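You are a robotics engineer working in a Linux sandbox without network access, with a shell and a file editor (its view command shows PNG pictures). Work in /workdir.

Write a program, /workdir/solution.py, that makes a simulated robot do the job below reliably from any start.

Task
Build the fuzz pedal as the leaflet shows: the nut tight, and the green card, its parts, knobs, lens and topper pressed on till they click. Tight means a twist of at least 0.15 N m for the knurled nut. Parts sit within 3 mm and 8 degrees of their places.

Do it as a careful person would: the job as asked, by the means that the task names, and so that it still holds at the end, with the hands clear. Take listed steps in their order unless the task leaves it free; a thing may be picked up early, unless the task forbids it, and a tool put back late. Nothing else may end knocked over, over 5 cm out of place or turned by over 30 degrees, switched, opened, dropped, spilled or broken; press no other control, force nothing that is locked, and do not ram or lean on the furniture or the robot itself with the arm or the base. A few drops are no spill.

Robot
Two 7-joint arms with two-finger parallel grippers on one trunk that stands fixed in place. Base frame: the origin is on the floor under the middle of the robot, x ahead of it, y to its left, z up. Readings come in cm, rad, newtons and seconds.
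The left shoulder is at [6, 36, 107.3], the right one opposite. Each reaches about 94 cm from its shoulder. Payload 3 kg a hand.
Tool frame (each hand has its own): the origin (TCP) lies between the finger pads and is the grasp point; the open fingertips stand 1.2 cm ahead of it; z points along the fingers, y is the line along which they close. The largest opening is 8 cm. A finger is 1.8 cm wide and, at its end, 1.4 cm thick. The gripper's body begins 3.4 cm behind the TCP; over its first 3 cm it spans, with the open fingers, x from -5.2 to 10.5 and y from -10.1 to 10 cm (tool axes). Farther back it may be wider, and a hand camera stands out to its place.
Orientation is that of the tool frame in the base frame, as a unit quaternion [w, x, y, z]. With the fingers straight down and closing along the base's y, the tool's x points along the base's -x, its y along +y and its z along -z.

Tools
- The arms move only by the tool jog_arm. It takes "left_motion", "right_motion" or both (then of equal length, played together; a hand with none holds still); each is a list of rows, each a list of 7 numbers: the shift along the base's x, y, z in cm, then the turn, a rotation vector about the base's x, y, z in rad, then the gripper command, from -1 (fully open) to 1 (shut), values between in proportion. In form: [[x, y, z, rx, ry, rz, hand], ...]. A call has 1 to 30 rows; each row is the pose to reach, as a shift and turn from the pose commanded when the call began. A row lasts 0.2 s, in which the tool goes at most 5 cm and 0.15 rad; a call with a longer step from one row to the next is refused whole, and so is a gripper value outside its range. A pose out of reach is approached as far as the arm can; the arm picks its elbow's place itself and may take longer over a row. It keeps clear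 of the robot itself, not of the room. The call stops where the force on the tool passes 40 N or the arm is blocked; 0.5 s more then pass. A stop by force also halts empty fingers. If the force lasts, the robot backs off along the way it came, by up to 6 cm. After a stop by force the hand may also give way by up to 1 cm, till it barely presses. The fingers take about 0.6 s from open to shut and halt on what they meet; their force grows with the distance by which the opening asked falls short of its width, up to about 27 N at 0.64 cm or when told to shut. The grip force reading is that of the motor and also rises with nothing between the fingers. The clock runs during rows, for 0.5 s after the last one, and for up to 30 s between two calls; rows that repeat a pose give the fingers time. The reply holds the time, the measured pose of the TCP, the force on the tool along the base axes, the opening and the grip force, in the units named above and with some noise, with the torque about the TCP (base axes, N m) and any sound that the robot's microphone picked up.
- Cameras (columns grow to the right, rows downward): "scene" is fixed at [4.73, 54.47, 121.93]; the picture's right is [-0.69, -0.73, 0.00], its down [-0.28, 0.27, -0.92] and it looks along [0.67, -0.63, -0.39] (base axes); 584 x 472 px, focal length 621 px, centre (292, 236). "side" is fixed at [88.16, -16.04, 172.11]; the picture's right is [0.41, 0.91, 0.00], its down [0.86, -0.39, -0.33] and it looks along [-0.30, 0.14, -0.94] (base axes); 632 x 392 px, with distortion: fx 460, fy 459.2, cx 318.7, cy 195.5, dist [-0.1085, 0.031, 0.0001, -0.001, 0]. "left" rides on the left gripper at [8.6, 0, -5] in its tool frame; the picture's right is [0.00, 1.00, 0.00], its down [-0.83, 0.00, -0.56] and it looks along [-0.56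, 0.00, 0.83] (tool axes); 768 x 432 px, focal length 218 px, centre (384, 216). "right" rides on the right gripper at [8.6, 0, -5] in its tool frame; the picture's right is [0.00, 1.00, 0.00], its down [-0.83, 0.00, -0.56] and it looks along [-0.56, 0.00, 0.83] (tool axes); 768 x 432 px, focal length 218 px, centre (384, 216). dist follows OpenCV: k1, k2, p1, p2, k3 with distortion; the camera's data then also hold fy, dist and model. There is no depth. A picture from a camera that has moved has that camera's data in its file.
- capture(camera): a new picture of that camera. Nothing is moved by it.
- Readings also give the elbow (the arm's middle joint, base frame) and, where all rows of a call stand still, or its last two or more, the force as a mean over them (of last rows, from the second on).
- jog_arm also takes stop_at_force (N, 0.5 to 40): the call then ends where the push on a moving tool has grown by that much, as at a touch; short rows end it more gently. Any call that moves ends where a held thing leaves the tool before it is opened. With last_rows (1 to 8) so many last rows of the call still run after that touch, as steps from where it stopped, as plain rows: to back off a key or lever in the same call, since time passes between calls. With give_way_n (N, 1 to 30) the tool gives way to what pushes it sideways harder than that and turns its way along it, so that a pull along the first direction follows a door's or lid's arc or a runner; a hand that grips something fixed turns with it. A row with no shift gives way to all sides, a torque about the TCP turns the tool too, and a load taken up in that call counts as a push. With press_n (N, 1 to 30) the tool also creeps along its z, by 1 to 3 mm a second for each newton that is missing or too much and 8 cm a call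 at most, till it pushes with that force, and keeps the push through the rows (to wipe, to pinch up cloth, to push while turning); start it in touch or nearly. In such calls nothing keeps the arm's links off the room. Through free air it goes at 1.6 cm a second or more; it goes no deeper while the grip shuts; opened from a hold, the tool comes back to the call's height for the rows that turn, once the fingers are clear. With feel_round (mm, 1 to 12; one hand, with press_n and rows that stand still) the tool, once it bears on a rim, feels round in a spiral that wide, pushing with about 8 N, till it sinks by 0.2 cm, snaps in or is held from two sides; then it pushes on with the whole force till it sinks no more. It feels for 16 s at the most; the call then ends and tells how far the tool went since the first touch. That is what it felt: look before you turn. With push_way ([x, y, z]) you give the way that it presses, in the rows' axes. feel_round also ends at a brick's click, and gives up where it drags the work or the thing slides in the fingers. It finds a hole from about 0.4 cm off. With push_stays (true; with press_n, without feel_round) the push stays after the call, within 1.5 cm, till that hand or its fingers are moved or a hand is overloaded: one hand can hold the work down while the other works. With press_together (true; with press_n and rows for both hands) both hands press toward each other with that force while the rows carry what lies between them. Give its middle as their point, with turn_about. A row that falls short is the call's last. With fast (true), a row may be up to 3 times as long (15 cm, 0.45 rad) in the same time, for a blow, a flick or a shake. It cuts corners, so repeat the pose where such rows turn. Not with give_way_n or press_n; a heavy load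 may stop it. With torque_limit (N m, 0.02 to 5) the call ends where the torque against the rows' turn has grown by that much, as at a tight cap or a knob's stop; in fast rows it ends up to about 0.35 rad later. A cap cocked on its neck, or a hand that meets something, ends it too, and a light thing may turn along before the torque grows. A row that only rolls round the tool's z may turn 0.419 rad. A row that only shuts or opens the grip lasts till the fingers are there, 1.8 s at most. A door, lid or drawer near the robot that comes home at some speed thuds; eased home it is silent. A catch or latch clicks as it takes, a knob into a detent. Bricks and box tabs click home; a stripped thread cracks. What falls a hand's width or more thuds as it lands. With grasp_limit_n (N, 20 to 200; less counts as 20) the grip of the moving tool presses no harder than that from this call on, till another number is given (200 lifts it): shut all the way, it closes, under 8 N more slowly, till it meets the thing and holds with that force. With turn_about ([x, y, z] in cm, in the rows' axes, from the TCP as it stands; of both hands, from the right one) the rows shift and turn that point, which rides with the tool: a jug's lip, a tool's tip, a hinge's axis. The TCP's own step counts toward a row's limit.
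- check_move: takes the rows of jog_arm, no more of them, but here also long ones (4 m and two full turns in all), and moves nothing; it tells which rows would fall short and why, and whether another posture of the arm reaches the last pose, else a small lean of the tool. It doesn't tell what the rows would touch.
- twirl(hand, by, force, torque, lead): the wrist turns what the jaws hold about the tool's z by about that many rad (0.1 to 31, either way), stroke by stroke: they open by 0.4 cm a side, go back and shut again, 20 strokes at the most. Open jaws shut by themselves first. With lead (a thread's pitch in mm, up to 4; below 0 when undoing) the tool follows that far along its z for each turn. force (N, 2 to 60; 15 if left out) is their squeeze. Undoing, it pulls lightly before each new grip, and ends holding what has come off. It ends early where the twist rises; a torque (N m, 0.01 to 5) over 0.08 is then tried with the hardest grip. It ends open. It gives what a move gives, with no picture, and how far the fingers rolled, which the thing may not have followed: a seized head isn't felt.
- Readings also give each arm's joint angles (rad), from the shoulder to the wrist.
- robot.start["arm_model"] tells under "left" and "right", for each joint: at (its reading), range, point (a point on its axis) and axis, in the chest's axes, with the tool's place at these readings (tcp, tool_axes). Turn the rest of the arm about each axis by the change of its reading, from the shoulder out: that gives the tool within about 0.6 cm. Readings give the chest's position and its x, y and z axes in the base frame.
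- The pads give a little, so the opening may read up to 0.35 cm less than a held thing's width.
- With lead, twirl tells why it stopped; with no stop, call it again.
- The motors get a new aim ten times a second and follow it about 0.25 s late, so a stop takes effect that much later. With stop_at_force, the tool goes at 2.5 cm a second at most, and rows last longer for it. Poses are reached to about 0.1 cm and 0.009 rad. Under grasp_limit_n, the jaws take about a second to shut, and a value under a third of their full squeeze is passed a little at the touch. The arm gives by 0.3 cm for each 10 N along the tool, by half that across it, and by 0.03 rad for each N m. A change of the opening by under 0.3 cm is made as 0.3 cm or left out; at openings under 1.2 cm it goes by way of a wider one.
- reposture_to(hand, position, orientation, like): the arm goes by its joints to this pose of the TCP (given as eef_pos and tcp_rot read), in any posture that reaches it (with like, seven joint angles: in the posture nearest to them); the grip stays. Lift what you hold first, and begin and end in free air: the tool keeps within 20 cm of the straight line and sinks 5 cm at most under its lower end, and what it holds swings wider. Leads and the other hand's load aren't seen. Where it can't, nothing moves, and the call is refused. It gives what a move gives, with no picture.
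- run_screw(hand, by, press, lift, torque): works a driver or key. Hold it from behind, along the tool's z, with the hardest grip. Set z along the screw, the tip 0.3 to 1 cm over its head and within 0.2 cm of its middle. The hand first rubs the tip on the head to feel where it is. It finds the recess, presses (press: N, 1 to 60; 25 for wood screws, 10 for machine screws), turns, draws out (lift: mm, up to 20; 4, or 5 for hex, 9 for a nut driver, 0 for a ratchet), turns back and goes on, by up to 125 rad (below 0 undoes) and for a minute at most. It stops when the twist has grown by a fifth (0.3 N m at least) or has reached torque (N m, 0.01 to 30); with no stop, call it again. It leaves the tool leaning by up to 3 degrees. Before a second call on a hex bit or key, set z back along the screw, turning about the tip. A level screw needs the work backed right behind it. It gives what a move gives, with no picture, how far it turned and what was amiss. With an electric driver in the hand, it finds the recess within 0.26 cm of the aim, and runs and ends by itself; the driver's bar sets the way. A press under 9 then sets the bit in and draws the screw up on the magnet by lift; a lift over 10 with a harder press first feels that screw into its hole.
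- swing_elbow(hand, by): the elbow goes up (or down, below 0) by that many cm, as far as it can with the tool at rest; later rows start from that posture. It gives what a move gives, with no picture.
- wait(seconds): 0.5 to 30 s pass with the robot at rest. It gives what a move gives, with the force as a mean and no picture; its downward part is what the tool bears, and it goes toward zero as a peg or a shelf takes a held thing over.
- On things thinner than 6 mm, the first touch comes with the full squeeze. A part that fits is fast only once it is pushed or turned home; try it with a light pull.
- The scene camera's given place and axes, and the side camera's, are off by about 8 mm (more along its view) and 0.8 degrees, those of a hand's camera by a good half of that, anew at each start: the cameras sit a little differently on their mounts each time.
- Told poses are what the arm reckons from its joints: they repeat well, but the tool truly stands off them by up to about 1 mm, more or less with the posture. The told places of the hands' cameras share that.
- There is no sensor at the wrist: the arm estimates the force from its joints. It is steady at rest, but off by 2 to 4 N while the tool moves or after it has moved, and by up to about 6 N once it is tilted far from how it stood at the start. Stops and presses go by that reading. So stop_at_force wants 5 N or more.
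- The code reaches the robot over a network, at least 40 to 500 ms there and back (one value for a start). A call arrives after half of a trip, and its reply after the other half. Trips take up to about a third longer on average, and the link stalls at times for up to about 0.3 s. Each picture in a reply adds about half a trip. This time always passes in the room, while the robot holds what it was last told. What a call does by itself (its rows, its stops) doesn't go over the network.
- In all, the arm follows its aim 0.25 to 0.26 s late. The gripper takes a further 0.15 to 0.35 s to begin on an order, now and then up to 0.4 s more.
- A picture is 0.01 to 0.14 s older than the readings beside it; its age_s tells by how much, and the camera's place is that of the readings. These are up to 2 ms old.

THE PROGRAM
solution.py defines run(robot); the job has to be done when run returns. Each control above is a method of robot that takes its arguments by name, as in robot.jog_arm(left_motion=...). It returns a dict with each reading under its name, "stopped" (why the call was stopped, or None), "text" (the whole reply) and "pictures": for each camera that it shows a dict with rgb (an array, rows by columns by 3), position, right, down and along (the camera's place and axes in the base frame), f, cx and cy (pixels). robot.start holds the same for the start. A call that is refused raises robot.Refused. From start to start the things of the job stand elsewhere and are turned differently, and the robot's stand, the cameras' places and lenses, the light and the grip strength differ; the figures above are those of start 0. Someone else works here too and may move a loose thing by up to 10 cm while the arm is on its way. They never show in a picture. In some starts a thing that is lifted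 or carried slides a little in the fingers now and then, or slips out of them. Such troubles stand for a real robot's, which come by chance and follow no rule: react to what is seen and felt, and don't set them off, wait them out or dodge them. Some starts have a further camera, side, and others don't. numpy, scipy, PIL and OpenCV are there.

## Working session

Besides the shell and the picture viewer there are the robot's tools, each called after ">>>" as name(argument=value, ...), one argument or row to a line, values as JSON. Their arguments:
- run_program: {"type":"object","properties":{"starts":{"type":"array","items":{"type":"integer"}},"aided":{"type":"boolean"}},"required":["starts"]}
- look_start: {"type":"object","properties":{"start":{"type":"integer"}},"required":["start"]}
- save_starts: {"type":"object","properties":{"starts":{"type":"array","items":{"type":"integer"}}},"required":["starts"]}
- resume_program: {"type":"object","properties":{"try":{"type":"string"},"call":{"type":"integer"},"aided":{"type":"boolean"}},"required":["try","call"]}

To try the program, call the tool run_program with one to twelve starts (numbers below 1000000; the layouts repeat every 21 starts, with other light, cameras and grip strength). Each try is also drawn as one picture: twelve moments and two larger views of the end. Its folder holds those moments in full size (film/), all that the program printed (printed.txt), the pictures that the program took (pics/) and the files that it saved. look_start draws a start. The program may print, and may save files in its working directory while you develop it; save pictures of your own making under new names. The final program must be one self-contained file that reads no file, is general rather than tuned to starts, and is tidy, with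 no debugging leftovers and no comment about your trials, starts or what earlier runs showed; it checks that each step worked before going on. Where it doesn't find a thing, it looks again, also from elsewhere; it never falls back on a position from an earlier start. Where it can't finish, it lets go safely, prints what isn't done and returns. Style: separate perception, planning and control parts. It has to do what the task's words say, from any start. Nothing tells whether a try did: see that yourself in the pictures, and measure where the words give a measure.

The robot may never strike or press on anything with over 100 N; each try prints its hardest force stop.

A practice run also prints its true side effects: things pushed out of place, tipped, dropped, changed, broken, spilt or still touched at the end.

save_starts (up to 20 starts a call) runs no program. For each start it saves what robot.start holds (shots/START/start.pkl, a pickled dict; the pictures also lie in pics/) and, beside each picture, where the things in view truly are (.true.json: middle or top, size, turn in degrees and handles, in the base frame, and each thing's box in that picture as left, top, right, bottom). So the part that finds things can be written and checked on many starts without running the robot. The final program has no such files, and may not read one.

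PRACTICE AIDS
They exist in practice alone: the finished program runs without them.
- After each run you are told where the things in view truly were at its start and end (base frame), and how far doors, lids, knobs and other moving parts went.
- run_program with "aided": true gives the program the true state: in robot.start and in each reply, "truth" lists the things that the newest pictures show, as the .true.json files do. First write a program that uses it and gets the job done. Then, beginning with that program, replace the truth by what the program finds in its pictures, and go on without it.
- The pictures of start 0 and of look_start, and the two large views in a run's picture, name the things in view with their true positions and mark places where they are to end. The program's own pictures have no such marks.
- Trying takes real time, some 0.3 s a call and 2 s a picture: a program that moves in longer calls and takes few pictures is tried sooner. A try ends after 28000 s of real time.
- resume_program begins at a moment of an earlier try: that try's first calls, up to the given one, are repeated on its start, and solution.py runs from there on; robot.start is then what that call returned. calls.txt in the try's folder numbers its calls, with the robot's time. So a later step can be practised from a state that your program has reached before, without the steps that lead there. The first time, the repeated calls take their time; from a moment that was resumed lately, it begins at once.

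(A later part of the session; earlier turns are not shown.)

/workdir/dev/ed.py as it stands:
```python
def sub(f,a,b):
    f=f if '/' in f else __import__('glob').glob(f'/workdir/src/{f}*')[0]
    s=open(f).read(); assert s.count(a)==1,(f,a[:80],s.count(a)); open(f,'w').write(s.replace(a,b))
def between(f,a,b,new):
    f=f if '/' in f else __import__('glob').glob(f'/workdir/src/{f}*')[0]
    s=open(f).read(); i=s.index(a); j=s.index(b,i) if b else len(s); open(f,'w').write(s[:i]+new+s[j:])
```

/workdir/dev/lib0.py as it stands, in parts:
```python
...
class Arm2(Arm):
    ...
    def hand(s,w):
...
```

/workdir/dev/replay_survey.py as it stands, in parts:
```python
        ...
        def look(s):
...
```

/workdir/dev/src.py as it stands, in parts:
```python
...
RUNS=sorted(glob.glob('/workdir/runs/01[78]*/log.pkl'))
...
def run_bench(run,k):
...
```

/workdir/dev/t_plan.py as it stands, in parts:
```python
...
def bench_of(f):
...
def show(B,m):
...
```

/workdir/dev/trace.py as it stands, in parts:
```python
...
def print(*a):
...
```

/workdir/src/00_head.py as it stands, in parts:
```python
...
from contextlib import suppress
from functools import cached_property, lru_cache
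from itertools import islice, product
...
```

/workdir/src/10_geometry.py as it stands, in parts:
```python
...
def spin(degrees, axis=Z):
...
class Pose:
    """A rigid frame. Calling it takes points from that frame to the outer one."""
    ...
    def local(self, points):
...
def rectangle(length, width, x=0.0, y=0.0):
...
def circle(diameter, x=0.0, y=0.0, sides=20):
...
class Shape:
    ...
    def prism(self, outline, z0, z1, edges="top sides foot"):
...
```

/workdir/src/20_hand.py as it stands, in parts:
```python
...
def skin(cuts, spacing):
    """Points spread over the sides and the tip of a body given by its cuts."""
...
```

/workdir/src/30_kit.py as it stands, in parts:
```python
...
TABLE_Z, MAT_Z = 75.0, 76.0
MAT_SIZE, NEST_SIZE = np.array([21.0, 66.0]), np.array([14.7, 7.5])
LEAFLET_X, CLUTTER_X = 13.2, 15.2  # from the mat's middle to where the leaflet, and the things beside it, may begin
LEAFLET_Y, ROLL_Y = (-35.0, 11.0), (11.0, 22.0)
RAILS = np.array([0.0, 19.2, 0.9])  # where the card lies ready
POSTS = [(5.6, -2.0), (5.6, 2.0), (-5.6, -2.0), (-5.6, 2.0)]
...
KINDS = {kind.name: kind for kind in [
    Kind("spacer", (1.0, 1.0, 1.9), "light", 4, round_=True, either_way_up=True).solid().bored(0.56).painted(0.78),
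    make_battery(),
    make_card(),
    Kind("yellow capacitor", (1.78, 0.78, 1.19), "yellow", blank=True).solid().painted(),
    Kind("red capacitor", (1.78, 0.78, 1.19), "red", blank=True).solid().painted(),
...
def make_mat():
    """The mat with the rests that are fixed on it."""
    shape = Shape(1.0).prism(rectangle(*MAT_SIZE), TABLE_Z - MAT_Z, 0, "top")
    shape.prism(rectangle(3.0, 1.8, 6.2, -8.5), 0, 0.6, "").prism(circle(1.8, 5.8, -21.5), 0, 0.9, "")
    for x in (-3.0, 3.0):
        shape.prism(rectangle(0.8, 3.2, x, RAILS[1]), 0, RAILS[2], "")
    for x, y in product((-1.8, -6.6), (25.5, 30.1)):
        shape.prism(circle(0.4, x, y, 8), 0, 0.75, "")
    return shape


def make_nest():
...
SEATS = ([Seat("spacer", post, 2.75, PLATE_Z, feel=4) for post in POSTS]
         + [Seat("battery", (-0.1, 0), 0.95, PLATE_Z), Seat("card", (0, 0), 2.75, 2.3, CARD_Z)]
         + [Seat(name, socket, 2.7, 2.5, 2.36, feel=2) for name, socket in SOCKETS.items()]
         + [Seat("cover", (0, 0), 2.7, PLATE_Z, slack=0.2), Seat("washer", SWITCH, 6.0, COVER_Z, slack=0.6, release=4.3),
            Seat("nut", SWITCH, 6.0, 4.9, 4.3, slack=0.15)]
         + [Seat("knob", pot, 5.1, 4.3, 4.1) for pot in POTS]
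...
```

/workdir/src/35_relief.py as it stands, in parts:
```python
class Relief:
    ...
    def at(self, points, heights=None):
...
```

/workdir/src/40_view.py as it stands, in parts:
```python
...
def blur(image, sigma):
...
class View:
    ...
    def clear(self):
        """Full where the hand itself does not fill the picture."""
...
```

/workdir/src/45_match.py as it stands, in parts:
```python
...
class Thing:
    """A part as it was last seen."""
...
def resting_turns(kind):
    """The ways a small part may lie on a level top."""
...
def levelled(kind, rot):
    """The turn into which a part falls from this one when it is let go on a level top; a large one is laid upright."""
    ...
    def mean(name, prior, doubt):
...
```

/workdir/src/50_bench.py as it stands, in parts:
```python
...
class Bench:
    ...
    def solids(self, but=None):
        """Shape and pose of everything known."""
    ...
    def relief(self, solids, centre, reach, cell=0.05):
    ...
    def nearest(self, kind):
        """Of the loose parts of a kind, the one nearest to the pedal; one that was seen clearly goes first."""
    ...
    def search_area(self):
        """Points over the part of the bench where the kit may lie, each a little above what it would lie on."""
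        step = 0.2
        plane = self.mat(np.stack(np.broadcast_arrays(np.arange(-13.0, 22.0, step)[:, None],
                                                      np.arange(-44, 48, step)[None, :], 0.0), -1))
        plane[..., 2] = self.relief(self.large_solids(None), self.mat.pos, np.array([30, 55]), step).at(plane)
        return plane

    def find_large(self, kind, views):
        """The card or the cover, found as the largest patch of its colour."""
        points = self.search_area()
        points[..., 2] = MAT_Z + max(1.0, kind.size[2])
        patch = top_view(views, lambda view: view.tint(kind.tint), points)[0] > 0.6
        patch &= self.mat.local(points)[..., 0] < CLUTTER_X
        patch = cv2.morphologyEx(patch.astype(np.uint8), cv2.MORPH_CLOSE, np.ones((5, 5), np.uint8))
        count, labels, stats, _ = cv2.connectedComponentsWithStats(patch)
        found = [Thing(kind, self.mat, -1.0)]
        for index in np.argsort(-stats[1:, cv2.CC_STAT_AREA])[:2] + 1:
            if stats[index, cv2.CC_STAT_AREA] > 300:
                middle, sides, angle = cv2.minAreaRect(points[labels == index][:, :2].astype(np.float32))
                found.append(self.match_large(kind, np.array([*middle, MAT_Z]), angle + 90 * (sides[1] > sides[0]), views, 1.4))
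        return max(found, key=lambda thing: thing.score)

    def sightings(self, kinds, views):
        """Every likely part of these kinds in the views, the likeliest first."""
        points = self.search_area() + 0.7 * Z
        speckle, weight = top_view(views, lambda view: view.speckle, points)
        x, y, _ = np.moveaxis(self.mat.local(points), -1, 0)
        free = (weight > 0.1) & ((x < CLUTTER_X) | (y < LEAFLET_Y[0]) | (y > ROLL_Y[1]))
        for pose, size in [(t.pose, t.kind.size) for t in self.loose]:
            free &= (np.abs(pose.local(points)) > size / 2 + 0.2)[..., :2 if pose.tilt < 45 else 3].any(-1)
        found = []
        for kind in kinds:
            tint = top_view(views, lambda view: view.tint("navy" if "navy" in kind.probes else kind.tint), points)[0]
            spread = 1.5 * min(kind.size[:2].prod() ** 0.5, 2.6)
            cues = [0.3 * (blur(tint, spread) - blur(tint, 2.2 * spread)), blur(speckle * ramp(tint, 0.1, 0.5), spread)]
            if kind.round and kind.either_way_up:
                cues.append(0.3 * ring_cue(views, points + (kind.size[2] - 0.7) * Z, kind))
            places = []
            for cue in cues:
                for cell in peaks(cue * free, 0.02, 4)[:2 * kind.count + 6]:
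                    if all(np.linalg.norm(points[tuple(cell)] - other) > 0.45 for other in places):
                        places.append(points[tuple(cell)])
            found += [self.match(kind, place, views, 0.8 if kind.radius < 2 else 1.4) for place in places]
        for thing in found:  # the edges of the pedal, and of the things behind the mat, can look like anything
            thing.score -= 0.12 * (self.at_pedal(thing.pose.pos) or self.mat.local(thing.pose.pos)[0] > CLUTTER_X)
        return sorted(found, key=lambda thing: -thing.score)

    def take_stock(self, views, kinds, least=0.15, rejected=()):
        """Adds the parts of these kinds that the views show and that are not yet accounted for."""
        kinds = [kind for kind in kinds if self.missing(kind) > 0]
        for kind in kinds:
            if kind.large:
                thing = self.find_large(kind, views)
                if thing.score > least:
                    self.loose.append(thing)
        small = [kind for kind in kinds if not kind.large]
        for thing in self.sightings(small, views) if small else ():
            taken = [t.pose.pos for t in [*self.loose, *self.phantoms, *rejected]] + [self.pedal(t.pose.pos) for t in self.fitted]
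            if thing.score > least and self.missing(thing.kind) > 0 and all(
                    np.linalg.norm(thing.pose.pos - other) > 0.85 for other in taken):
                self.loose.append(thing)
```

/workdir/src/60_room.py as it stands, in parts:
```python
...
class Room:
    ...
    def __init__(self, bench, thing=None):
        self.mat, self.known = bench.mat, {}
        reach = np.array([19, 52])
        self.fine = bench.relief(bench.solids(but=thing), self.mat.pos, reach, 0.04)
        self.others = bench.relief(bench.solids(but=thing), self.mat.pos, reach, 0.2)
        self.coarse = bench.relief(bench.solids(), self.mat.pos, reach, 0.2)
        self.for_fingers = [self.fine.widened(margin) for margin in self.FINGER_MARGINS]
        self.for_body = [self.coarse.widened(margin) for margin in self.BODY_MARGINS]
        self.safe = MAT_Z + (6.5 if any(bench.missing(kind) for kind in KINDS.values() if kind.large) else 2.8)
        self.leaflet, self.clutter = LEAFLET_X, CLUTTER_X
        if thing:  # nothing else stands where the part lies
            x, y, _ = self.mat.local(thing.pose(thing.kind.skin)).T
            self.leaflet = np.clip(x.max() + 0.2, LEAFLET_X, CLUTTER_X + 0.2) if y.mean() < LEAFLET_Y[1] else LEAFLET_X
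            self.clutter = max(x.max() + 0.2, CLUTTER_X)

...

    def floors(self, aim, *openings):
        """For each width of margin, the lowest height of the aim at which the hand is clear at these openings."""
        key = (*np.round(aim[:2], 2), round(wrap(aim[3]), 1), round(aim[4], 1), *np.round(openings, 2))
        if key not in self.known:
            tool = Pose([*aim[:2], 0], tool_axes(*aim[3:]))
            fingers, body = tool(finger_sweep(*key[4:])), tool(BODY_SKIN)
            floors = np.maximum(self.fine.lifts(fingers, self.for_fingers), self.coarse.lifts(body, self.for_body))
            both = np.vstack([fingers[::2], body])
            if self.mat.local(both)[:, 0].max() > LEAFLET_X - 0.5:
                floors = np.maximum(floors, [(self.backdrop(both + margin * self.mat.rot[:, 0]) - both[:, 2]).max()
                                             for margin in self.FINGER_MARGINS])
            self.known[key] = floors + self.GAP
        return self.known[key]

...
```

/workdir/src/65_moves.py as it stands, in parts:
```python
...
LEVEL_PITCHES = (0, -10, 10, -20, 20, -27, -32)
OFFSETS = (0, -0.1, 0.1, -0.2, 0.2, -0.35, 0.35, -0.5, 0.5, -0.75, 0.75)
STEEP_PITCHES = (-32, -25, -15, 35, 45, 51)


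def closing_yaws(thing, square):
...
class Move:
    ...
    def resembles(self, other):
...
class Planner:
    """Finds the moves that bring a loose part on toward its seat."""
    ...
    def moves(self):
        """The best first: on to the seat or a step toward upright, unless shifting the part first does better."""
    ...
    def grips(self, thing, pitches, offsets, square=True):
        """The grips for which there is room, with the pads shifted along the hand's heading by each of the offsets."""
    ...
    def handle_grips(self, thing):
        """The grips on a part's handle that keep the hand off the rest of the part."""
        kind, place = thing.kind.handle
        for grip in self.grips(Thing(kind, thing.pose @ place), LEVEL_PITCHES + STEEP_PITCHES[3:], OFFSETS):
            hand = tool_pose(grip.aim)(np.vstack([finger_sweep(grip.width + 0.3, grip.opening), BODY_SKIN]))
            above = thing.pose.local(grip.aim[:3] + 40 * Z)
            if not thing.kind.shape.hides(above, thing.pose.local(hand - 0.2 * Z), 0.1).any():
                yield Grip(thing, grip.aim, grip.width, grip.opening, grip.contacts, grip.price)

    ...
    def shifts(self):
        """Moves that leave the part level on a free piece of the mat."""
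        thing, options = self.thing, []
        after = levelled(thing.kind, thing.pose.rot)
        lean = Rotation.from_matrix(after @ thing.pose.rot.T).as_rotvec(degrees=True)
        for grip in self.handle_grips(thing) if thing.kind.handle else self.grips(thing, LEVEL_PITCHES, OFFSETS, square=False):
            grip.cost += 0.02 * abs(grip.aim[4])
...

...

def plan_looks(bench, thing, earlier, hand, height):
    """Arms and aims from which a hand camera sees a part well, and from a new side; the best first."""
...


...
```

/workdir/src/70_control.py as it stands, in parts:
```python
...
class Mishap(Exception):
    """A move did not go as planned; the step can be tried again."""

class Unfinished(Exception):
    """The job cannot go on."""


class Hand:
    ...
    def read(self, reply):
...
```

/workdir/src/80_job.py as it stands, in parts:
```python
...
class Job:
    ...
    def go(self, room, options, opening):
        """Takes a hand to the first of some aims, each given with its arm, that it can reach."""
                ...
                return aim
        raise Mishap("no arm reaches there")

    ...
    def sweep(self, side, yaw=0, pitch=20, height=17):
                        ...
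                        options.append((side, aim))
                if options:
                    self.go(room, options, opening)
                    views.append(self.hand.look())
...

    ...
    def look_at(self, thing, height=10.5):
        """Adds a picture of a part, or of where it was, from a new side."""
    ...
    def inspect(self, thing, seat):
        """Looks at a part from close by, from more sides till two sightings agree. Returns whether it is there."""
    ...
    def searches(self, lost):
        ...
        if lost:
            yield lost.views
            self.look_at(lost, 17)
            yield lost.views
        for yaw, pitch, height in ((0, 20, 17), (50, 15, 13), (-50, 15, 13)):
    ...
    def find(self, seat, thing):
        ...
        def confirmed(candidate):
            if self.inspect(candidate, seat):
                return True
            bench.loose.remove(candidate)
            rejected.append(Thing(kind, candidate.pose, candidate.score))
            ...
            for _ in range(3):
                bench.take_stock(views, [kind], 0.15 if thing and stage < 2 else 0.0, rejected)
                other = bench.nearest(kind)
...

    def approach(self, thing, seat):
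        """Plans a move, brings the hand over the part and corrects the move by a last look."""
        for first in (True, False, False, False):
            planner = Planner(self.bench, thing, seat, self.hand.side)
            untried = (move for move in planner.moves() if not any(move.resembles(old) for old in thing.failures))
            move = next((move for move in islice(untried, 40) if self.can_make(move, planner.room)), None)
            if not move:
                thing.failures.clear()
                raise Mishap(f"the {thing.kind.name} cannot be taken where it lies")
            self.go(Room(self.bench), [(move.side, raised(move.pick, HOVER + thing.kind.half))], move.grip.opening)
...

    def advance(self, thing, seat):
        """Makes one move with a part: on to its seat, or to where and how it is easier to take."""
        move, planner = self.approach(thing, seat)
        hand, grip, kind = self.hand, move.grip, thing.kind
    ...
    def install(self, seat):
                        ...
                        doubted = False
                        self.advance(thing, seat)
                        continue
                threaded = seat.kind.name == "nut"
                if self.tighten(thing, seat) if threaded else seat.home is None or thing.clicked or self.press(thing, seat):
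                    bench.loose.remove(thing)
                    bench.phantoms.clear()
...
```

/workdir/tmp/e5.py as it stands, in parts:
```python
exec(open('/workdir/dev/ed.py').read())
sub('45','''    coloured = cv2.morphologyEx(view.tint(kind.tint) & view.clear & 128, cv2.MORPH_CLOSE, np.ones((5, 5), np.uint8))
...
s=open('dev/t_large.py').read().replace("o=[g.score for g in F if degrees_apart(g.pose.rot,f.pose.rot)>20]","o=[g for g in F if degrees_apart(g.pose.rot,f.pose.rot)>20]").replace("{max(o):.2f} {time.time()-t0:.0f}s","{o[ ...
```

View /workdir/start0/pics/000_side.png

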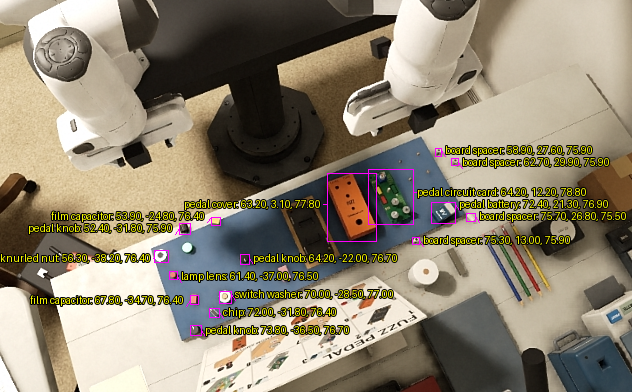

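View /workdir/tmp/a.png

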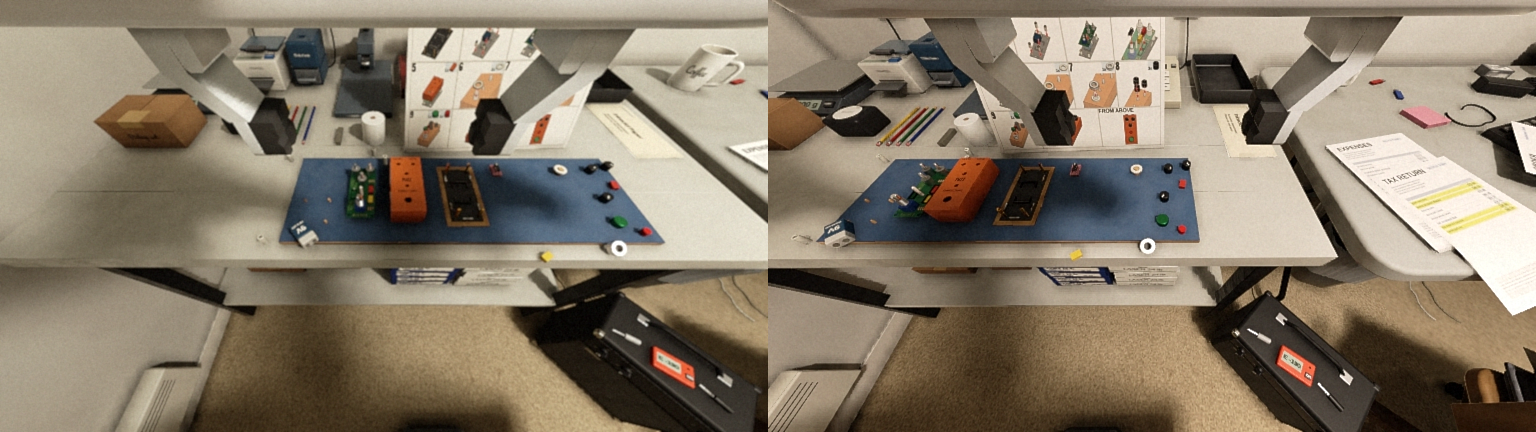

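```bash
cd /workdir && cat > tmp/e.py <<'E'
exec(open('/workdir/dev/ed.py').read())
sub('30','''LEAFLET_X, CLUTTER_X = 13.2, 15.2  # from the mat's middle to where the leaflet, and the things beside it, may begin
LEAFLET_Y, ROLL_Y = (-35.0, 11.0), (11.0, 22.0)
''','''LEAFLET_X, LEAFLET_Y = (13.2, 15.4), (-37.0, 11.4)  # where its foot may stand, from the mat's middle
DESK_X, DESK_Y = 23.0, 44.0  # how far the desk beside the leaflet is clear of tall things
''')
sub('30','''    """The mat with the rests that are fixed on it."""''','''    """The mat with the rests that are fixed on it, and with the roll of paper, the bar and the pencils behind it."""''')
sub('30','''        shape.prism(circle(0.4, x, y, 8), 0, 0.75, "")
''','''        shape.prism(circle(0.4, x, y, 8), 0, 0.75, "")
    for outline, top in ((circle(5.5, 18.3, 17.5), 5.0), (rectangle(6.4, 1.8, 19.0, 26.1), 0.2), (rectangle(18, 9, 24.9, 38.3), -0.2)):
        shape.prism(outline, TABLE_Z - MAT_Z, top, "")
''')
between('60','''        reach = np.array([19, 52])''','''        self.for_fingers''','''        area = self.mat([5, 0, 0]), np.array([21, 52])
        self.fine = bench.relief(bench.solids(but=thing), *area, 0.04)
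        self.others = bench.relief(bench.solids(but=thing), *area, 0.2)
        self.coarse = bench.relief(bench.solids(), *area, 0.2)
''')
between('60','''        self.leaflet, self.clutter = LEAFLET_X, CLUTTER_X''','''    def floors''','''        self.leaflet = LEAFLET_X[0]
        if thing:  # the leaflet does not stand where the part lies
            x, y, _ = self.mat.local(thing.pose(thing.kind.skin)).T
            self.leaflet = np.clip(x.max() + 0.2, *LEAFLET_X) if y.mean() < LEAFLET_Y[1] else LEAFLET_X[0]

    def backdrop(self, points):
        """A bound on the height of the leaflet, which leans back, and of the things at the far side of the desk."""
        x, y, _ = self.mat.local(points).T
        foot = np.select([(y > LEAFLET_Y[0]) & (y < LEAFLET_Y[1]), y > DESK_Y], [self.leaflet, LEAFLET_X[1]], DESK_X)
        return TABLE_Z + np.clip(2.75 * (x - foot), 0, 30)

''')
sub('60','> LEAFLET_X - 0.5','> LEAFLET_X[0] - 0.5')
sub('50','''np.arange(-13.0, 22.0, step)''','''np.arange(-13.0, DESK_X, step)''')
sub('50','''[..., 0] < CLUTTER_X
''','''[..., 0] < LEAFLET_X[1]
''')
sub('50','''    def sightings(self, kinds, views):
        """Every likely part of these kinds in the views, the likeliest first."""''','''    def sightings(self, kinds, views, far):
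        """Every likely part of these kinds in the views, the likeliest first; far takes in the desk beside the leaflet."""''')
sub('50','''        x, y, _ = np.moveaxis(self.mat.local(points), -1, 0)
        free = (weight > 0.1) & ((x < CLUTTER_X) | (y < LEAFLET_Y[0]) | (y > ROLL_Y[1]))
''','''        x, y, z = np.moveaxis(self.mat.local(points), -1, 0)
        bare = blur(z, 3) < z.min() + 0.05
        free = (weight > 0.1) & ((x < LEAFLET_X[1]) | far & bare & ((y < LEAFLET_Y[0]) | (y > LEAFLET_Y[1])))
''')
sub('50','''[0] > CLUTTER_X)''','''[0] > LEAFLET_X[1])''')
sub('50','''least=0.15, rejected=()):''','''least=0.15, rejected=(), far=False):''')
sub('50','''self.sightings(small, views) if''','''self.sightings(small, views, far) if''')
sub('80','''0.15 if thing and stage < 2 else 0.0, rejected)''','''0.15 if thing and stage < 2 else 0.0, rejected, far=True)''')
sub('70','''class Unfinished(''','''class OutOfReach(Mishap):
    """No arm can go where it is wanted."""


class Unfinished(''')
sub('80','''raise Mishap("no arm reaches there")''','''raise OutOfReach("no arm reaches there")''')
sub('80','''            if self.inspect(candidate, seat):
                return True
            bench''','''            with suppress(OutOfReach):
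                if self.inspect(candidate, seat):
                    return True
            bench''')
sub('80','''            self.look_at(lost, 17)
''','''            with suppress(OutOfReach):
                self.look_at(lost, 17)
''')
sub('80','''                if options:
                    self.go(room''','''                with suppress(OutOfReach):
                    self.go(room''')
sub('65','''        for grip in self.handle_grips(thing) if thing.kind.handle else self.grips(thing, LEVEL_PITCHES, OFFSETS, square=False):''','''        for grip in self.handle_grips(thing) if thing.kind.handle else self.grips(thing, ALL_PITCHES, OFFSETS, square=False):''')
sub('65','''LEVEL_PITCHES + STEEP_PITCHES[3:], OFFSETS''','''ALL_PITCHES, OFFSETS''')
sub('65','''STEEP_PITCHES = (-32, -25, -15, 35, 45, 51)
''','''STEEP_PITCHES = (-32, -25, -15, 35, 45, 51)
ALL_PITCHES = LEVEL_PITCHES + STEEP_PITCHES[3:]
''')
E
python3 tmp/e.py && grep -n "CLUTTER_X\|ROLL_Y\|LEAFLET_X" src/*.py dev/*.py | cut -c1-170
cat > tmp/t2.py <<'E'
exec(open('/workdir/dev/t_plan.py').read().split("if __name__")[0])
import re
for run,k,name,pose in (('036_start110',1,'spacer',Pose([16.08,22.73,-0.05])),('036_start113',4,'battery',None)):
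    B=run_bench(run,k); kind=KINDS[name]; seat=SEATS[k]
    th=min((t for t in B.loose if t.kind is kind),key=lambda t:np.linalg.norm(B.mat.local(t.pose.pos)-[12,17,0]))
    if pose: th.pose=B.mat@pose
    print(run,B.mat.local(th.pose.pos),th.pose.tilt)
    for i in range(4):
        t0=time.time(); m=next(Planner(B,th,seat,'left').moves(),None); print('  ',m and show(B,m),round(time.time()-t0,1))
        if not m or m.seat: break
        th.pose=m.outcome
E
python3 tmp/t2.py
```

```text
src/30_kit.py:7:LEAFLET_X, LEAFLET_Y = (13.2, 15.4), (-37.0, 11.4)  # where its foot may stand, from the mat's middle
src/50_bench.py:167:        patch &= self.mat.local(points)[..., 0] < LEAFLET_X[1]
src/50_bench.py:183:        free = (weight > 0.1) & ((x < LEAFLET_X[1]) | far & bare & ((y < LEAFLET_Y[0]) | (y > LEAFLET_Y[1])))
src/50_bench.py:200:            thing.score -= 0.12 * (self.at_pedal(thing.pose.pos) or self.mat.local(thing.pose.pos)[0] > LEAFLET_X[1])
src/60_room.py:73:        self.leaflet = LEAFLET_X[0]
src/60_room.py:76:            self.leaflet = np.clip(x.max() + 0.2, *LEAFLET_X) if y.mean() < LEAFLET_Y[1] else LEAFLET_X[0]
src/60_room.py:81:        foot = np.select([(y > LEAFLET_Y[0]) & (y < LEAFLET_Y[1]), y > DESK_Y], [self.leaflet, LEAFLET_X[1]], DESK_X)
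src/60_room.py:92:            if self.mat.local(both)[:, 0].max() > LEAFLET_X[0] - 0.5:
036_start110 [16.08 22.73 -0.05] 0.0
   FIT l c2.0 d0.78 p0.0 w1.0+1.1 h(0.38,0.86) (16.2,22.6,0.86 -45 -10)>(5.8,1.8,2.16 -45 -10) 0.9
036_start113 [11.479 14.402  0.539] 18.639839494480583
   mat l c3.8 d0.29 p0.7 w2.8+1.1 h(-0.75,0.78) (10.8,14.8,1.32 -29 0)>(0.7,-14.5,1.55 -29 -17) 2.8
   FIT r c1.3 d0.74 p0.0 w2.6+1.1 h(0.10,0.47) (1.4,-15.0,1.32 152 0)>(-0.0,0.0,1.62 -0 0) 0.3
```

```bash
cd /workdir && cat > dev/t_random.py <<'E'
exec(open('/workdir/dev/t_plan.py').read().split("if __name__")[0])
seed,N=int(sys.argv[1]),int(sys.argv[2]); only=[int(a) for a in sys.argv[3:]]
bad=0;tot=0
for it in only or range(N):
    rng=np.random.default_rng([seed,it])
    f=RUNS[rng.integers(len(RUNS))]; B=bench_of(f); k=int(rng.choice([i for i,s in enumerate(SEATS) if not s.kind.large]))
    for seat in SEATS[:k]:
        t=B.nearest(seat.kind)
        if t: B.loose.remove(t)
        B.fitted.append(Thing(seat.kind,seat.pose(seat.home or seat.rest)))
    seat=SEATS[k]; th=B.nearest(seat.kind)
    if not th: continue
    G=B.relief(B.solids(but=th),B.mat.pos,np.array([30,55]),0.05); mode='move' if it%2 else 'drop'
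    for _ in range(200):
        if mode=='move':
            p=th.pose.pos+spin(rng.uniform(0,360))@X*rng.uniform(4,10); rot=spin(rng.uniform(0,360))@levelled(th.kind,th.pose.rot)
        else:
            p=th.pose.pos+rng.uniform(0,1)*(B.pedal(seat.pose(0).pos)-th.pose.pos)+rng.normal(0,2,3); T=resting_turns(th.kind); rot=levelled(th.kind,Rotation.random(random_state=rng).as_matrix())
        sk=th.kind.skin@rot.T; u=G.at(p+sk*1.03); u2=G.at(p+sk*(1+1/np.linalg.norm(sk[:,:2],axis=1).max())) if mode=='move' else u
        L=B.mat.local(p+sk)
        if np.ptp(u)<0.01 and u.max()<76.05 and u2.max()<u.max()+0.01+1.0*(u.max()<75.5) and L[:,0].min()>-12.8 and not (L[:,0].max()>14 and -33<L[:,1].mean()<9): break
    else: continue
    th.pose=Pose([*p[:2],u.max()-sk[:,2].min()],rot); side='left'; line=f'{it} {f[-10:-8]} x{B.mat.pos[0]:.0f} {mode} {seat.kind.name[:7]} {B.mat.local(th.pose.pos).round(1)} t{th.pose.tilt:.0f}'; t0=time.time(); p0=th.pose
    for j in range(6):
        m=next(Planner(B,th,seat,side).moves(),None)
        if m is None: break
        line+='\n      '+show(B,m) if only else ' '+('F' if m.seat else 'm'); side=m.side; th.pose=m.outcome
        if m.seat: break
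    tot+=1
    if only or not (m and m.seat):
        near=sorted((round(float(np.linalg.norm(t.pose(t.kind.skin)[:,:2]-p0.pos[:2],axis=1).min()),1),t.kind.name[:6]) for t in B.loose if t is not th)[:2]
        bad+=1; print(line,'NONE' if not m else '',near,f'{time.time()-t0:.0f}s',flush=True)
print('bad',bad,'of',tot)
E
(OMP_NUM_THREADS=1 OPENBLAS_NUM_THREADS=1 timeout 550 python3 dev/t_random.py 1 110 > tmp/r1.txt 2>&1 &) ; OMP_NUM_THREADS=1 OPENBLAS_NUM_THREADS=1 timeout 550 python3 dev/t_random.py 2 110 > tmp/r2.txt 2>&1; sleep 15; cat tmp/r1.txt tmp/r2.txt
```

```text
47 58 x49 move spacer [15.3 12.4 -0. ] t0 NONE [(10.2, 'card'), (12.6, 'chip')] 2s
bad 1 of 108
14 58 x49 drop spacer [9.1 2.7 0.5] t90 NONE [(1.6, 'chip'), (10.2, 'cover')] 3s
50 10 x74 drop spacer [ 6.1 14.7  0.5] t90 NONE [(1.1, 'cover'), (1.9, 'card')] 2s
70 42 x64 drop washer [-1.9 -5.4  1.2] t90 m m NONE [(9.0, 'knob'), (19.7, 'topper')] 4s
bad 3 of 104
```

```bash
cd /workdir && cat > tmp/e.py <<'E'
exec(open('/workdir/dev/ed.py').read())
sub('65','''def plan_looks(''','''def in_the_way(bench, thing, seat, side):
    """The loose parts without which there would be room to take another one; the smallest first."""
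    def distance(other):
        return np.linalg.norm(other.pose(other.kind.skin) - thing.pose.pos, axis=1).min()

    for other in sorted(bench.loose, key=lambda other: distance(other) + other.kind.radius):
        if other is not thing and distance(other) < thing.kind.radius + 8:
            without = copy(bench)
            without.loose = [part for part in bench.loose if part is not other]
            if next(Planner(without, thing, seat, side).moves(), None):
                yield other


def plan_looks(''')
sub('00','from functools','from copy import copy\nfrom functools')
sub('70','''class Unfinished(''','''class Blocked(Mishap):
    """There is no room to take a part."""


class Unfinished(''')
sub('80','''    def approach(self, thing, seat):
        """Plans a move, brings the hand over the part and corrects the move by a last look."""''','''    def approach(self, thing, seat, aside):
        """Plans a move, brings the hand over the part and corrects the move by a last look."""''')
sub('80','''            untried = (move for move in planner.moves() if not any(move.resembles(old) for old in thing.failures))
''','''            untried = (move for move in (planner.shifts() if aside else planner.moves())
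                       if not any(move.resembles(old) for old in thing.failures))
''')
sub('80','''                thing.failures.clear()
                raise Mishap(f"the {thing.kind.name} cannot be taken where it lies")''','''                thing.failures.clear()
                raise Blocked(f"the {thing.kind.name} cannot be taken where it lies")''')
sub('80','''    def advance(self, thing, seat):
        """Makes one move with a part: on to its seat, or to where and how it is easier to take."""
        move, planner = self.approach(thing, seat)''','''    def make_room(self, thing, seat):
        """Shifts a part that keeps the hand from another one."""
        for other in in_the_way(self.bench, thing, seat, self.hand.side):
            own_seat = next(place for place in SEATS if place.kind is other.kind)
            if not self.inspect(other, own_seat):
                self.bench.loose.remove(other)
                return
            with suppress(Blocked):
                self.advance(other, own_seat, aside=True)
                return
        raise Mishap(f"there is no room to take the {thing.kind.name}")

    def advance(self, thing, seat, aside=False):
        """Makes one move with a part: on to its seat, or to where and how it is easier to take."""
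        move, planner = self.approach(thing, seat, aside)''')
sub('80','''                        self.advance(thing, seat)
''','''                        try:
                            self.advance(thing, seat)
                        except Blocked:
                            self.make_room(thing, seat)
''')
E
python3 tmp/e.py; cat dev/trace.py; cat dev/build.py
cat > tmp/t3.py <<'E'
src=open('/workdir/dev/t_random.py').read().replace("        if m is None: break\n","""        if m is None:
            for o in in_the_way(B,th,seat,side):
                s=next(iter(Planner(B,o,next(p for p in SEATS if p.kind is o.kind),side).shifts()),None)
                line+=f'\\n    clear {o.kind.name} '+str(s and show(B,s))
                if s: o.pose=s.outcome; break
            else: break
            continue
""")
exec(src)
E
python3 tmp/t3.py 2 0 14 50
```

```text
import time as _time, pickle as _pickle, traceback as _tb
_S=dict(t=0,truth={},job=None,n=0,views=[])
_print=print
def _log(*a):
    with open('trace.txt','a') as f: _print(f"[{_S['n']}]",*a,file=f)
def print(*a):
    _log(*[_short(str(x)) for x in a])
    if not str(a[0]).startswith('Trying'): _print(*a,flush=True)
def _m(p): b=_S['job'].bench; return '('+','.join(f'{v:.2f}' for v in (b.pedal.local(p[:3]) if b else p[:3]))+')'
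def _aim(a): return _m(a)+f'y{a[3]:.0f}p{a[4]:.0f}'
def _th(t): return f'{t.kind.name} {_m(t.pose.pos)} yaw{t.pose.yaw:.0f} t{t.pose.tilt:.0f} s{t.score:.2f}'
def _true(kind,pos):
    T=[t for t in _S['truth'] if kind.name.split()[-1] in t['name']]
    if not T: return ''
    t=min(T,key=lambda t:np.linalg.norm(np.array(t['centre'])[:2]-pos[:2]))
    return f" TRUE d{(np.array(t['centre'])-pos).round(1).tolist()} y{wrap(t['yaw']+90):.0f} t{t['tilt']}"
import re as _re
def _short(s):
    s=_re.sub(r'stopped in row \d+ \(\w+ hand\): ','',s).split('; the commanded')[0]
    return {'the force on the tool changed by as much as was asked':'touch','it sank and bears again, or is held from two sides':'sank/held'}.get(s,s[:90])
class _Robot:
    def __init__(s,r): s._r=r; s.start=r.start; s.Refused=r.Refused
    def __getattr__(s,name):
        f=getattr(s._r,name)
        def call(**k):
            r=f(**k); _S['n']+=1; _S['t']=r.get('time',_S['t'])
            if name=='capture' and r.get('truth') is not None: _S['truth']=r['truth']
            side=k.get('hand') or ('left' if 'left_motion' in k else 'right')
            if name=='jog_arm': _S['q']=r.get(side+'_joint angles',r.get(side+'_joint_angles',[0]))
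            if name=='twirl': _S['tw']=_S.get('tw',0)+1
            if name=='check_move':
                if 'fall short' in r['text']: _log('   short',r['text'].split('(',1)[1][:70])
            elif name!='capture' and (r.get('stopped') or r.get('heard') or 'feel_round' in k or 'out of reach' in r['text'] ) and not (name=='jog_arm' and k.get('stop_at_force',0)>15 and 'asked' in str(r.get('stopped'))):
                x=[l for l in r['text'].split('\n') if 'since the first' in l or 'rolled' in l or 'out of reach' in l]
                _log('   ',name[:3],'feel' if 'feel_round' in k else k.get('stop_at_force',''),_m(np.array(r[side+'_eef_pos'])),'F',np.round(r[side+'_wrist_force']).tolist(),f"w{r[side+'_width']}",r.get('heard') or '',
                     _short(str(r.get('stopped'))),[l.split(':')[-1] for l in x] or '', f"stroke {_S['tw']}" if name=='twirl' else '', np.round(_S['q'],1).tolist() if 'blocked' in str(r.get('stopped')) or '40 N' in str(r.get('stopped')) else '')
            return r
        return call
def _wrap(owner,name,after=None,before=None):
    f=owner[name] if isinstance(owner,dict) else getattr(owner,name)
    def g(*a,**k):
        if before: before(*a,**k)
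        r=f(*a,**k)
        if after: after(r,*a,**k)
        return r
    owner.__setitem__(name,g) if isinstance(owner,dict) else setattr(owner,name,g)
def _save(job,tag):
    b=job.bench; P=lambda p:(p.pos,p.rot); L=lambda ts:[(t.kind.name,P(t.pose),t.score) for t in ts]
    _pickle.dump(dict(mat=P(b.mat),pedal=P(b.pedal),loose=L(b.loose),fitted=L(b.fitted),side=job.hand.side,n=_S['n'],
        hands={s:(P(h.camera.mount),h.camera.gain,h.aim,P(h.commanded),h.opening) for s,h in job.hands.items()}),open(f'state_{tag}.pkl','wb'))
def _restore(job,f):
    d=_pickle.load(open(f,'rb')); b=job.bench=Bench(Pose(*d['mat'])); b.pedal=Pose(*d['pedal'])
    b.loose,b.fitted=([Thing(KINDS[n],Pose(*p),s) for n,p,s in d[k]] for k in('loose','fitted')); job.hand=job.hands[d['side']]
    for s,(m,g,a,c,o) in d['hands'].items():
        h=job.hands[s]; h.camera.mount,h.camera.gain,h.aim,h.commanded,h.opening=Pose(*m),g,a,Pose(*c),o
def _looked(v,h): _S['views'].append((_S['n'],h.side,v.opening,(v.hand.pos,v.hand.rot),_S['truth'])); v.n=_S['n']; _pickle.dump(_S['views'],open('views.pkl','wb'))
_wrap(Hand,'look',_looked)
_wrap(Job,'__init__',lambda r,j,*a:_S.update(job=j))
_wrap(Job,'survey',lambda r,j:_log('mat',j.bench.mat.pos.round(2),f'{j.bench.mat.yaw:.2f}','pedal',j.bench.pedal.pos.round(2),f'{j.bench.pedal.yaw:.2f}','missing',[k.name for k in KINDS.values() if j.bench.missing(k)],'low',[_th(t) for t in j.bench.loose if t.score<.25]))
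_wrap(Job,'install',before=lambda j,s:(_log('=====',len(j.bench.fitted),s.kind.name,f'cpu{_time.process_time():.0f}',j.hand.side[0],np.round(_S['q'],1).tolist()),_save(j,len(j.bench.fitted))))
_wrap(Job,'inspect',lambda r,j,t,s:_log(' see' if r else ' NOT',_th(t),f'v{len(t.views)}',_true(t.kind,t.pose.pos)))
_wrap(Job,'sweep',before=lambda j,*a:_log(' sweep',*a))
def _appr(r,j,t,s):
    m=r[0]; g=m.grip; _log(' FIT' if m.seat else ' MAT',m.side[0],f'c{m.cost:.1f} d{g.depth:.2f} p{g.price:.1f} w{g.width:.2f}',_aim(m.pick),'>',_aim(m.put),_true(t.kind,t.pose.pos))
_wrap(Job,'approach',_appr)
_wrap(Job,'insert',before=lambda j,m,p:_S.update(load=m.grip))
def _load(v,h):
    g=_S.pop('load',None)
    if g: _log(f'  load w{v.opening}',_true(g.thing.kind,(v.hand@g.held).pos))
_wrap(Hand,'look',_load)
_wrap(Job,'straighten',lambda r,j,h:_log('  ->',np.round(h.joints,1).tolist()),lambda j,h:_log('  straighten',h.side,np.round(h.joints,1).tolist()))
_wrap(Job,'push',lambda r,j,h,f:_log(f'  push {f} proud {r:.2f}',j.hand.heard))
_wrap(globals(),'still_there',lambda r,t,v:r or _log('  hover doubt',_true(t.kind,t.pose.pos)))
_wrap(Job,'let_go',before=lambda j,g,o:_log('  let go',_m((j.hand.measured@g.held).pos-g.thing.kind.half*Z)))
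_run=run
def run(robot):
    try: _run(_Robot(robot))
    except Exception: _log(_tb.format_exc()[-1500:])
    _log('END',f'cpu{_time.process_time():.0f} t{_S["t"]:.0f} mem{__import__("resource").getrusage(0).ru_maxrss//1024}')
import glob,sys,re
parts=[open(f).read().strip('\n') for f in sorted(glob.glob('/workdir/src/*.py'))]
s='\n\n\n'.join(parts)+'\n'
if len(sys.argv)>1: s+='\n'+''.join(open('/workdir/dev/%s.py'%n).read() for n in sys.argv[1:])
open('/workdir/solution.py','w').write(s); compile(s,'solution.py','exec'); print(s.count('\n'),'lines')
14 58 x49 drop spacer [9.1 2.7 0.5] t90
    clear chip mat l c4.1 d0.44 p1.2 w0.8+1.1 h(1.02,0.81) (10.1,0.4,1.65 -17 -27)>(-5.5,-9.2,1.60 -17 -27)
      mat l c3.2 d0.38 p0.0 w1.0+1.1 h(0.19,1.10) (8.8,2.8,1.58 -5 -25)>(1.4,-14.5,1.59 -95 51)
      FIT l c0.5 d0.81 p0.0 w1.0+1.1 h(0.00,0.45) (1.5,-13.5,1.40 0 0)>(5.6,-2.1,1.70 15 0)  [(10.2, 'cover'), (13.6, 'red ca')] 13s
50 10 x74 drop spacer [ 6.1 14.7  0.5] t90
    clear cover mat l c0.6 d0.66 p0.0 w5.8+1.1 h(0.00,0.45) (-0.1,10.7,2.34 0 -10)>(-1.6,9.0,2.30 -0 -10)
      mat l c5.4 d0.36 p2.2 w2.0+1.1 h(-0.01,0.98) (6.0,14.9,1.45 -64 -10)>(-6.1,-8.8,1.46 -64 -10)
      mat l c2.9 d0.29 p0.0 w1.0+1.1 h(0.13,1.22) (-6.5,-8.8,1.60 -19 -32)>(-7.0,-9.2,1.68 -169 51)
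      FIT r c2.0 d0.82 p0.0 w1.0+1.1 h(0.01,0.51) (-6.1,-9.0,1.45 0 -10)>(5.5,1.9,1.75 -0 -10)  [(1.9, 'card'), (3.0, 'cover')] 13s
bad 2 of 2
```

```bash
cd /workdir && export OMP_NUM_THREADS=1 OPENBLAS_NUM_THREADS=1; (timeout 560 python3 dev/t_plan.py 0 2 4 6 8 > tmp/r1.txt 2>&1 &) ; timeout 560 python3 dev/t_plan.py 1 3 5 7 9 > tmp/r2.txt 2>&1; sleep 20; cat tmp/r1.txt tmp/r2.txt | grep -c mat; cat tmp/r1.txt tmp/r2.txt | grep -B2 "NONE\|Error" | cut -c1-150; cat tmp/r1.txt tmp/r2.txt | grep -c "^.. mat"
```

```text
30
10
```

```bash
cd /workdir && sed -i 's/def _appr(r,j,t,s):/def _appr(r,j,t,s,*a):/' dev/trace.py && ls -d runs/01[78]* | wc -l; cat tmp/r1.txt tmp/r2.txt | cut -c1-130 | grep -v "^      " | head -50
```

```text
14
10 mat [74. -7.]
  no chip 
  55s
t8 mat [ 59. -12.]
 red ca [-12.3  -8.6  -0.6] t90 mat r c0.9 d0.62 p0.0 w1.8+1.1 h(0.00,0.92) (-12.3,-8.6,0.32 -11 0)>(-6.0,-9.0,1.33 -71 0) 2.9s
 yellow [-12.9  -2.   -0.6] t90 mat r c0.9 d0.60 p0.0 w1.8+1.1 h(0.00,0.94) (-12.9,-2.0,0.32 -13 0)>(-6.0,-9.0,1.34 -73 0) 2.9s
  23s
42 mat [64. -7.]
 spacer [11.4 33.6 -0.5] t90 mat l c1.5 d0.55 p0.0 w1.0+1.1 h(0.20,0.79) (11.6,33.7,0.32 17 0)>(-2.8,-8.9,1.33 17 0) 4.5s
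 red ca [  3.6 -27.8   0.4] t90 mat r c1.1 d0.58 p0.0 w1.2+1.1 h(0.00,0.96) (3.6,-27.8,1.32 -24 0)>(-0.0,-21.0,1.36 -24 0) 2.9s
  21s
44 mat [54. -2.]
 red ca [  8.5 -28.4   0.4] t90 mat r c1.4 d0.67 p0.0 w1.8+1.1 h(0.00,0.87) (8.5,-28.4,1.32 -20 0)>(-0.0,-12.0,1.33 -50 0) 4.3s
 yellow [  3.2 -30.1   0.4] t90 mat r c0.7 d0.66 p0.0 w1.8+1.1 h(0.00,0.88) (3.2,-30.1,1.32 -13 0)>(-1.5,-15.0,1.33 -13 0) 2.8s
  21s
43 mat [ 64. -12.] 
  13s
47 mat [69.  3.]
 yellow [-12.9 -12.1  -0.6] t90 mat r c0.6 d0.61 p0.0 w1.8+1.1 h(-0.20,0.93) (-13.1,-12.2,0.32 31 0)>(-6.1,-15.2,1.33 61 0) 4.2s
  19s
51 mat [64. -7.] 
  16s
55 mat [69. -7.]
 red ca [  9.8 -27.3   0.4] t90 mat r c2.6 d0.59 p1.5 w2.1+1.1 h(0.00,0.95) (9.8,-27.3,1.32 12 0)>(-0.0,-19.5,1.35 42 0) 5.4s
  19s
57 mat [54. -7.]
 yellow [-11.6 -20.4  -0.6] t90 mat r c2.5 d0.60 p1.9 w2.1+1.1 h(-0.20,0.93) (-11.8,-20.4,0.32 -3 0)>(-6.2,-12.0,1.33 -3 0) 2.2s
  21s
59 mat [64. -2.]
 red ca [  6.1 -26.1   0.4] t90 mat r c1.2 d0.63 p0.0 w1.8+1.1 h(0.00,0.91) (6.1,-26.1,1.32 -25 0)>(1.5,-16.5,1.33 -55 0) 4.4s
  no chip
  no knob 
  15s
```

```bash
cd /workdir && cat > dev/t_all.py <<'E'
exec(open('/workdir/dev/t_plan.py').read().split("if __name__")[0])
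R={}
for f in sorted(glob.glob('/workdir/runs/0[23]*_start*/state_0.pkl')):
    r=f.split('/')[-2]; R[int(r.split('start')[1])%21]=r
for lay in sorted(R)[int(sys.argv[1])::2]:
    B=run_bench(R[lay],0); side='left'; out=f'{lay}:'
    for seat in SEATS:
        th=B.nearest(seat.kind)
        if not th: out+=' no-'+seat.kind.name; continue
        s='';p=th.pose;c=0
        for k in range(6):
            m=next(Planner(B,th,seat,side).moves(),None)
            if m is None: s+='NONE'; break
            s+='F' if m.seat else 'm'; side=m.side; th.pose=m.outcome; c=max(c,m.cost)
            if m.seat: break
        if 'N' in s or len(s)>3 or c>4.5: out+=f' {seat.kind.name[:6]}{B.mat.local(p.pos).round(1)}t{p.tilt:.0f} {s} c{c:.1f}'
        B.loose.remove(th); B.fitted.append(Thing(seat.kind,seat.pose(seat.home or seat.rest)))
    print(out,flush=True)
E
export OMP_NUM_THREADS=1 OPENBLAS_NUM_THREADS=1; (timeout 560 python3 dev/t_all.py 0 > tmp/r1.txt 2>&1 &) ; timeout 560 python3 dev/t_all.py 1 > tmp/r2.txt 2>&1; sleep 25; cat tmp/r1.txt tmp/r2.txt; python3 dev/build.py trace; timeout 200 python3 dev/mock.py 42 2>&1 | tail -3
```

```text
0:
2:
4:
6:
8:
10: chip[20.4 27.1 -0.6]t0 NONE c0.0
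12: no-red capacitor
14:
16:
54 mat [69.  8.]
 red ca [ 6.9 11.6  0.9] t90 mat l c2.3 d0.42 p0.4 w1.2+1.1 h(0.75,1.62) (7.7,11.6,2.51 -1 0)>(-0.8,-9.0,2.52 -1 0) 3.7s
       mat l c2.4 d0.63 p0.4 w0.8+1.1 h(-0.12,1.53) (-1.5,-8.5,2.34 -91 -15)>(-5.5,-9.5,1.98 -151 51) 0.5s
       FIT l c0.4 d0.82 p0.0 w1.8+1.1 h(0.35,0.92) (-4.3,-9.3,1.52 -61 0)>(0.3,-2.1,4.02 -90 0) 0.2s 
  16s
56 mat [49. -2.]
 red ca [  5.  -30.5   0.4] t90 mat r c1.2 d0.58 p0.0 w1.2+1.1 h(0.00,0.96) (5.0,-30.5,1.32 63 0)>(-0.0,-16.5,1.36 33 0) 7.5s
       mat r c2.3 d0.38 p0.0 w1.8+1.1 h(0.02,1.42) (0.4,-17.1,1.60 123 -32)>(-0.1,-15.4,1.56 93 51) 0.6s
       FIT r c0.4 d0.82 p0.0 w1.8+1.1 h(-0.35,0.92) (0.0,-16.8,1.52 93 0)>(0.2,-2.2,4.02 90 0) 0.2s
 yellow [-11.1 -10.3  -0.1] t86 mat r c2.3 d0.51 p0.3 w1.3+1.1 h(-0.20,1.43) (-10.9,-10.4,1.32 164 0)>(-5.4,-15.7,1.72 134 -32) 4.4s
       mat l c2.6 d0.38 p0.0 w1.8+1.1 h(0.02,1.42) (-5.5,-14.5,1.60 -134 -32)>(-6.8,-9.8,1.56 -134 51) 0.7s
       FIT l c1.6 d0.77 p0.0 w0.8+1.1 h(-0.20,0.96) (-6.1,-8.9,1.55 -44 0)>(-2.4,-1.8,4.05 -0 0) 0.6s 
  33s
58 mat [49.  8.]
 yellow [-11.4  -1.6  -0.6] t90 mat l c1.1 d0.56 p0.0 w1.8+1.1 h(-0.75,0.98) (-12.1,-1.6,0.36 4 0)>(-6.7,-12.1,1.38 4 0) 3.2s
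       mat l c2.7 d0.43 p0.0 w1.8+1.1 h(-0.03,1.33) (-5.4,-12.0,1.58 -176 -25)>(-6.8,-9.6,1.56 -146 51) 0.6s
       FIT l c1.6 d0.77 p0.0 w0.8+1.1 h(-0.20,0.92) (-6.1,-8.8,1.52 -56 0)>(-2.3,-1.8,4.02 -0 0) 0.5s
  no knob 
  33s
1:
3:
5:
7: yellow[-11.7 -11.4  -0.6]t90 mmmF c2.8
9:
11:
13:
15:
17:
19:
2238 lines
Stopped: the battery would not go on. Not done: battery, card, red capacitor, yellow capacitor, chip, cover, washer, nut, knob, knob, knob, topper, lens.
```

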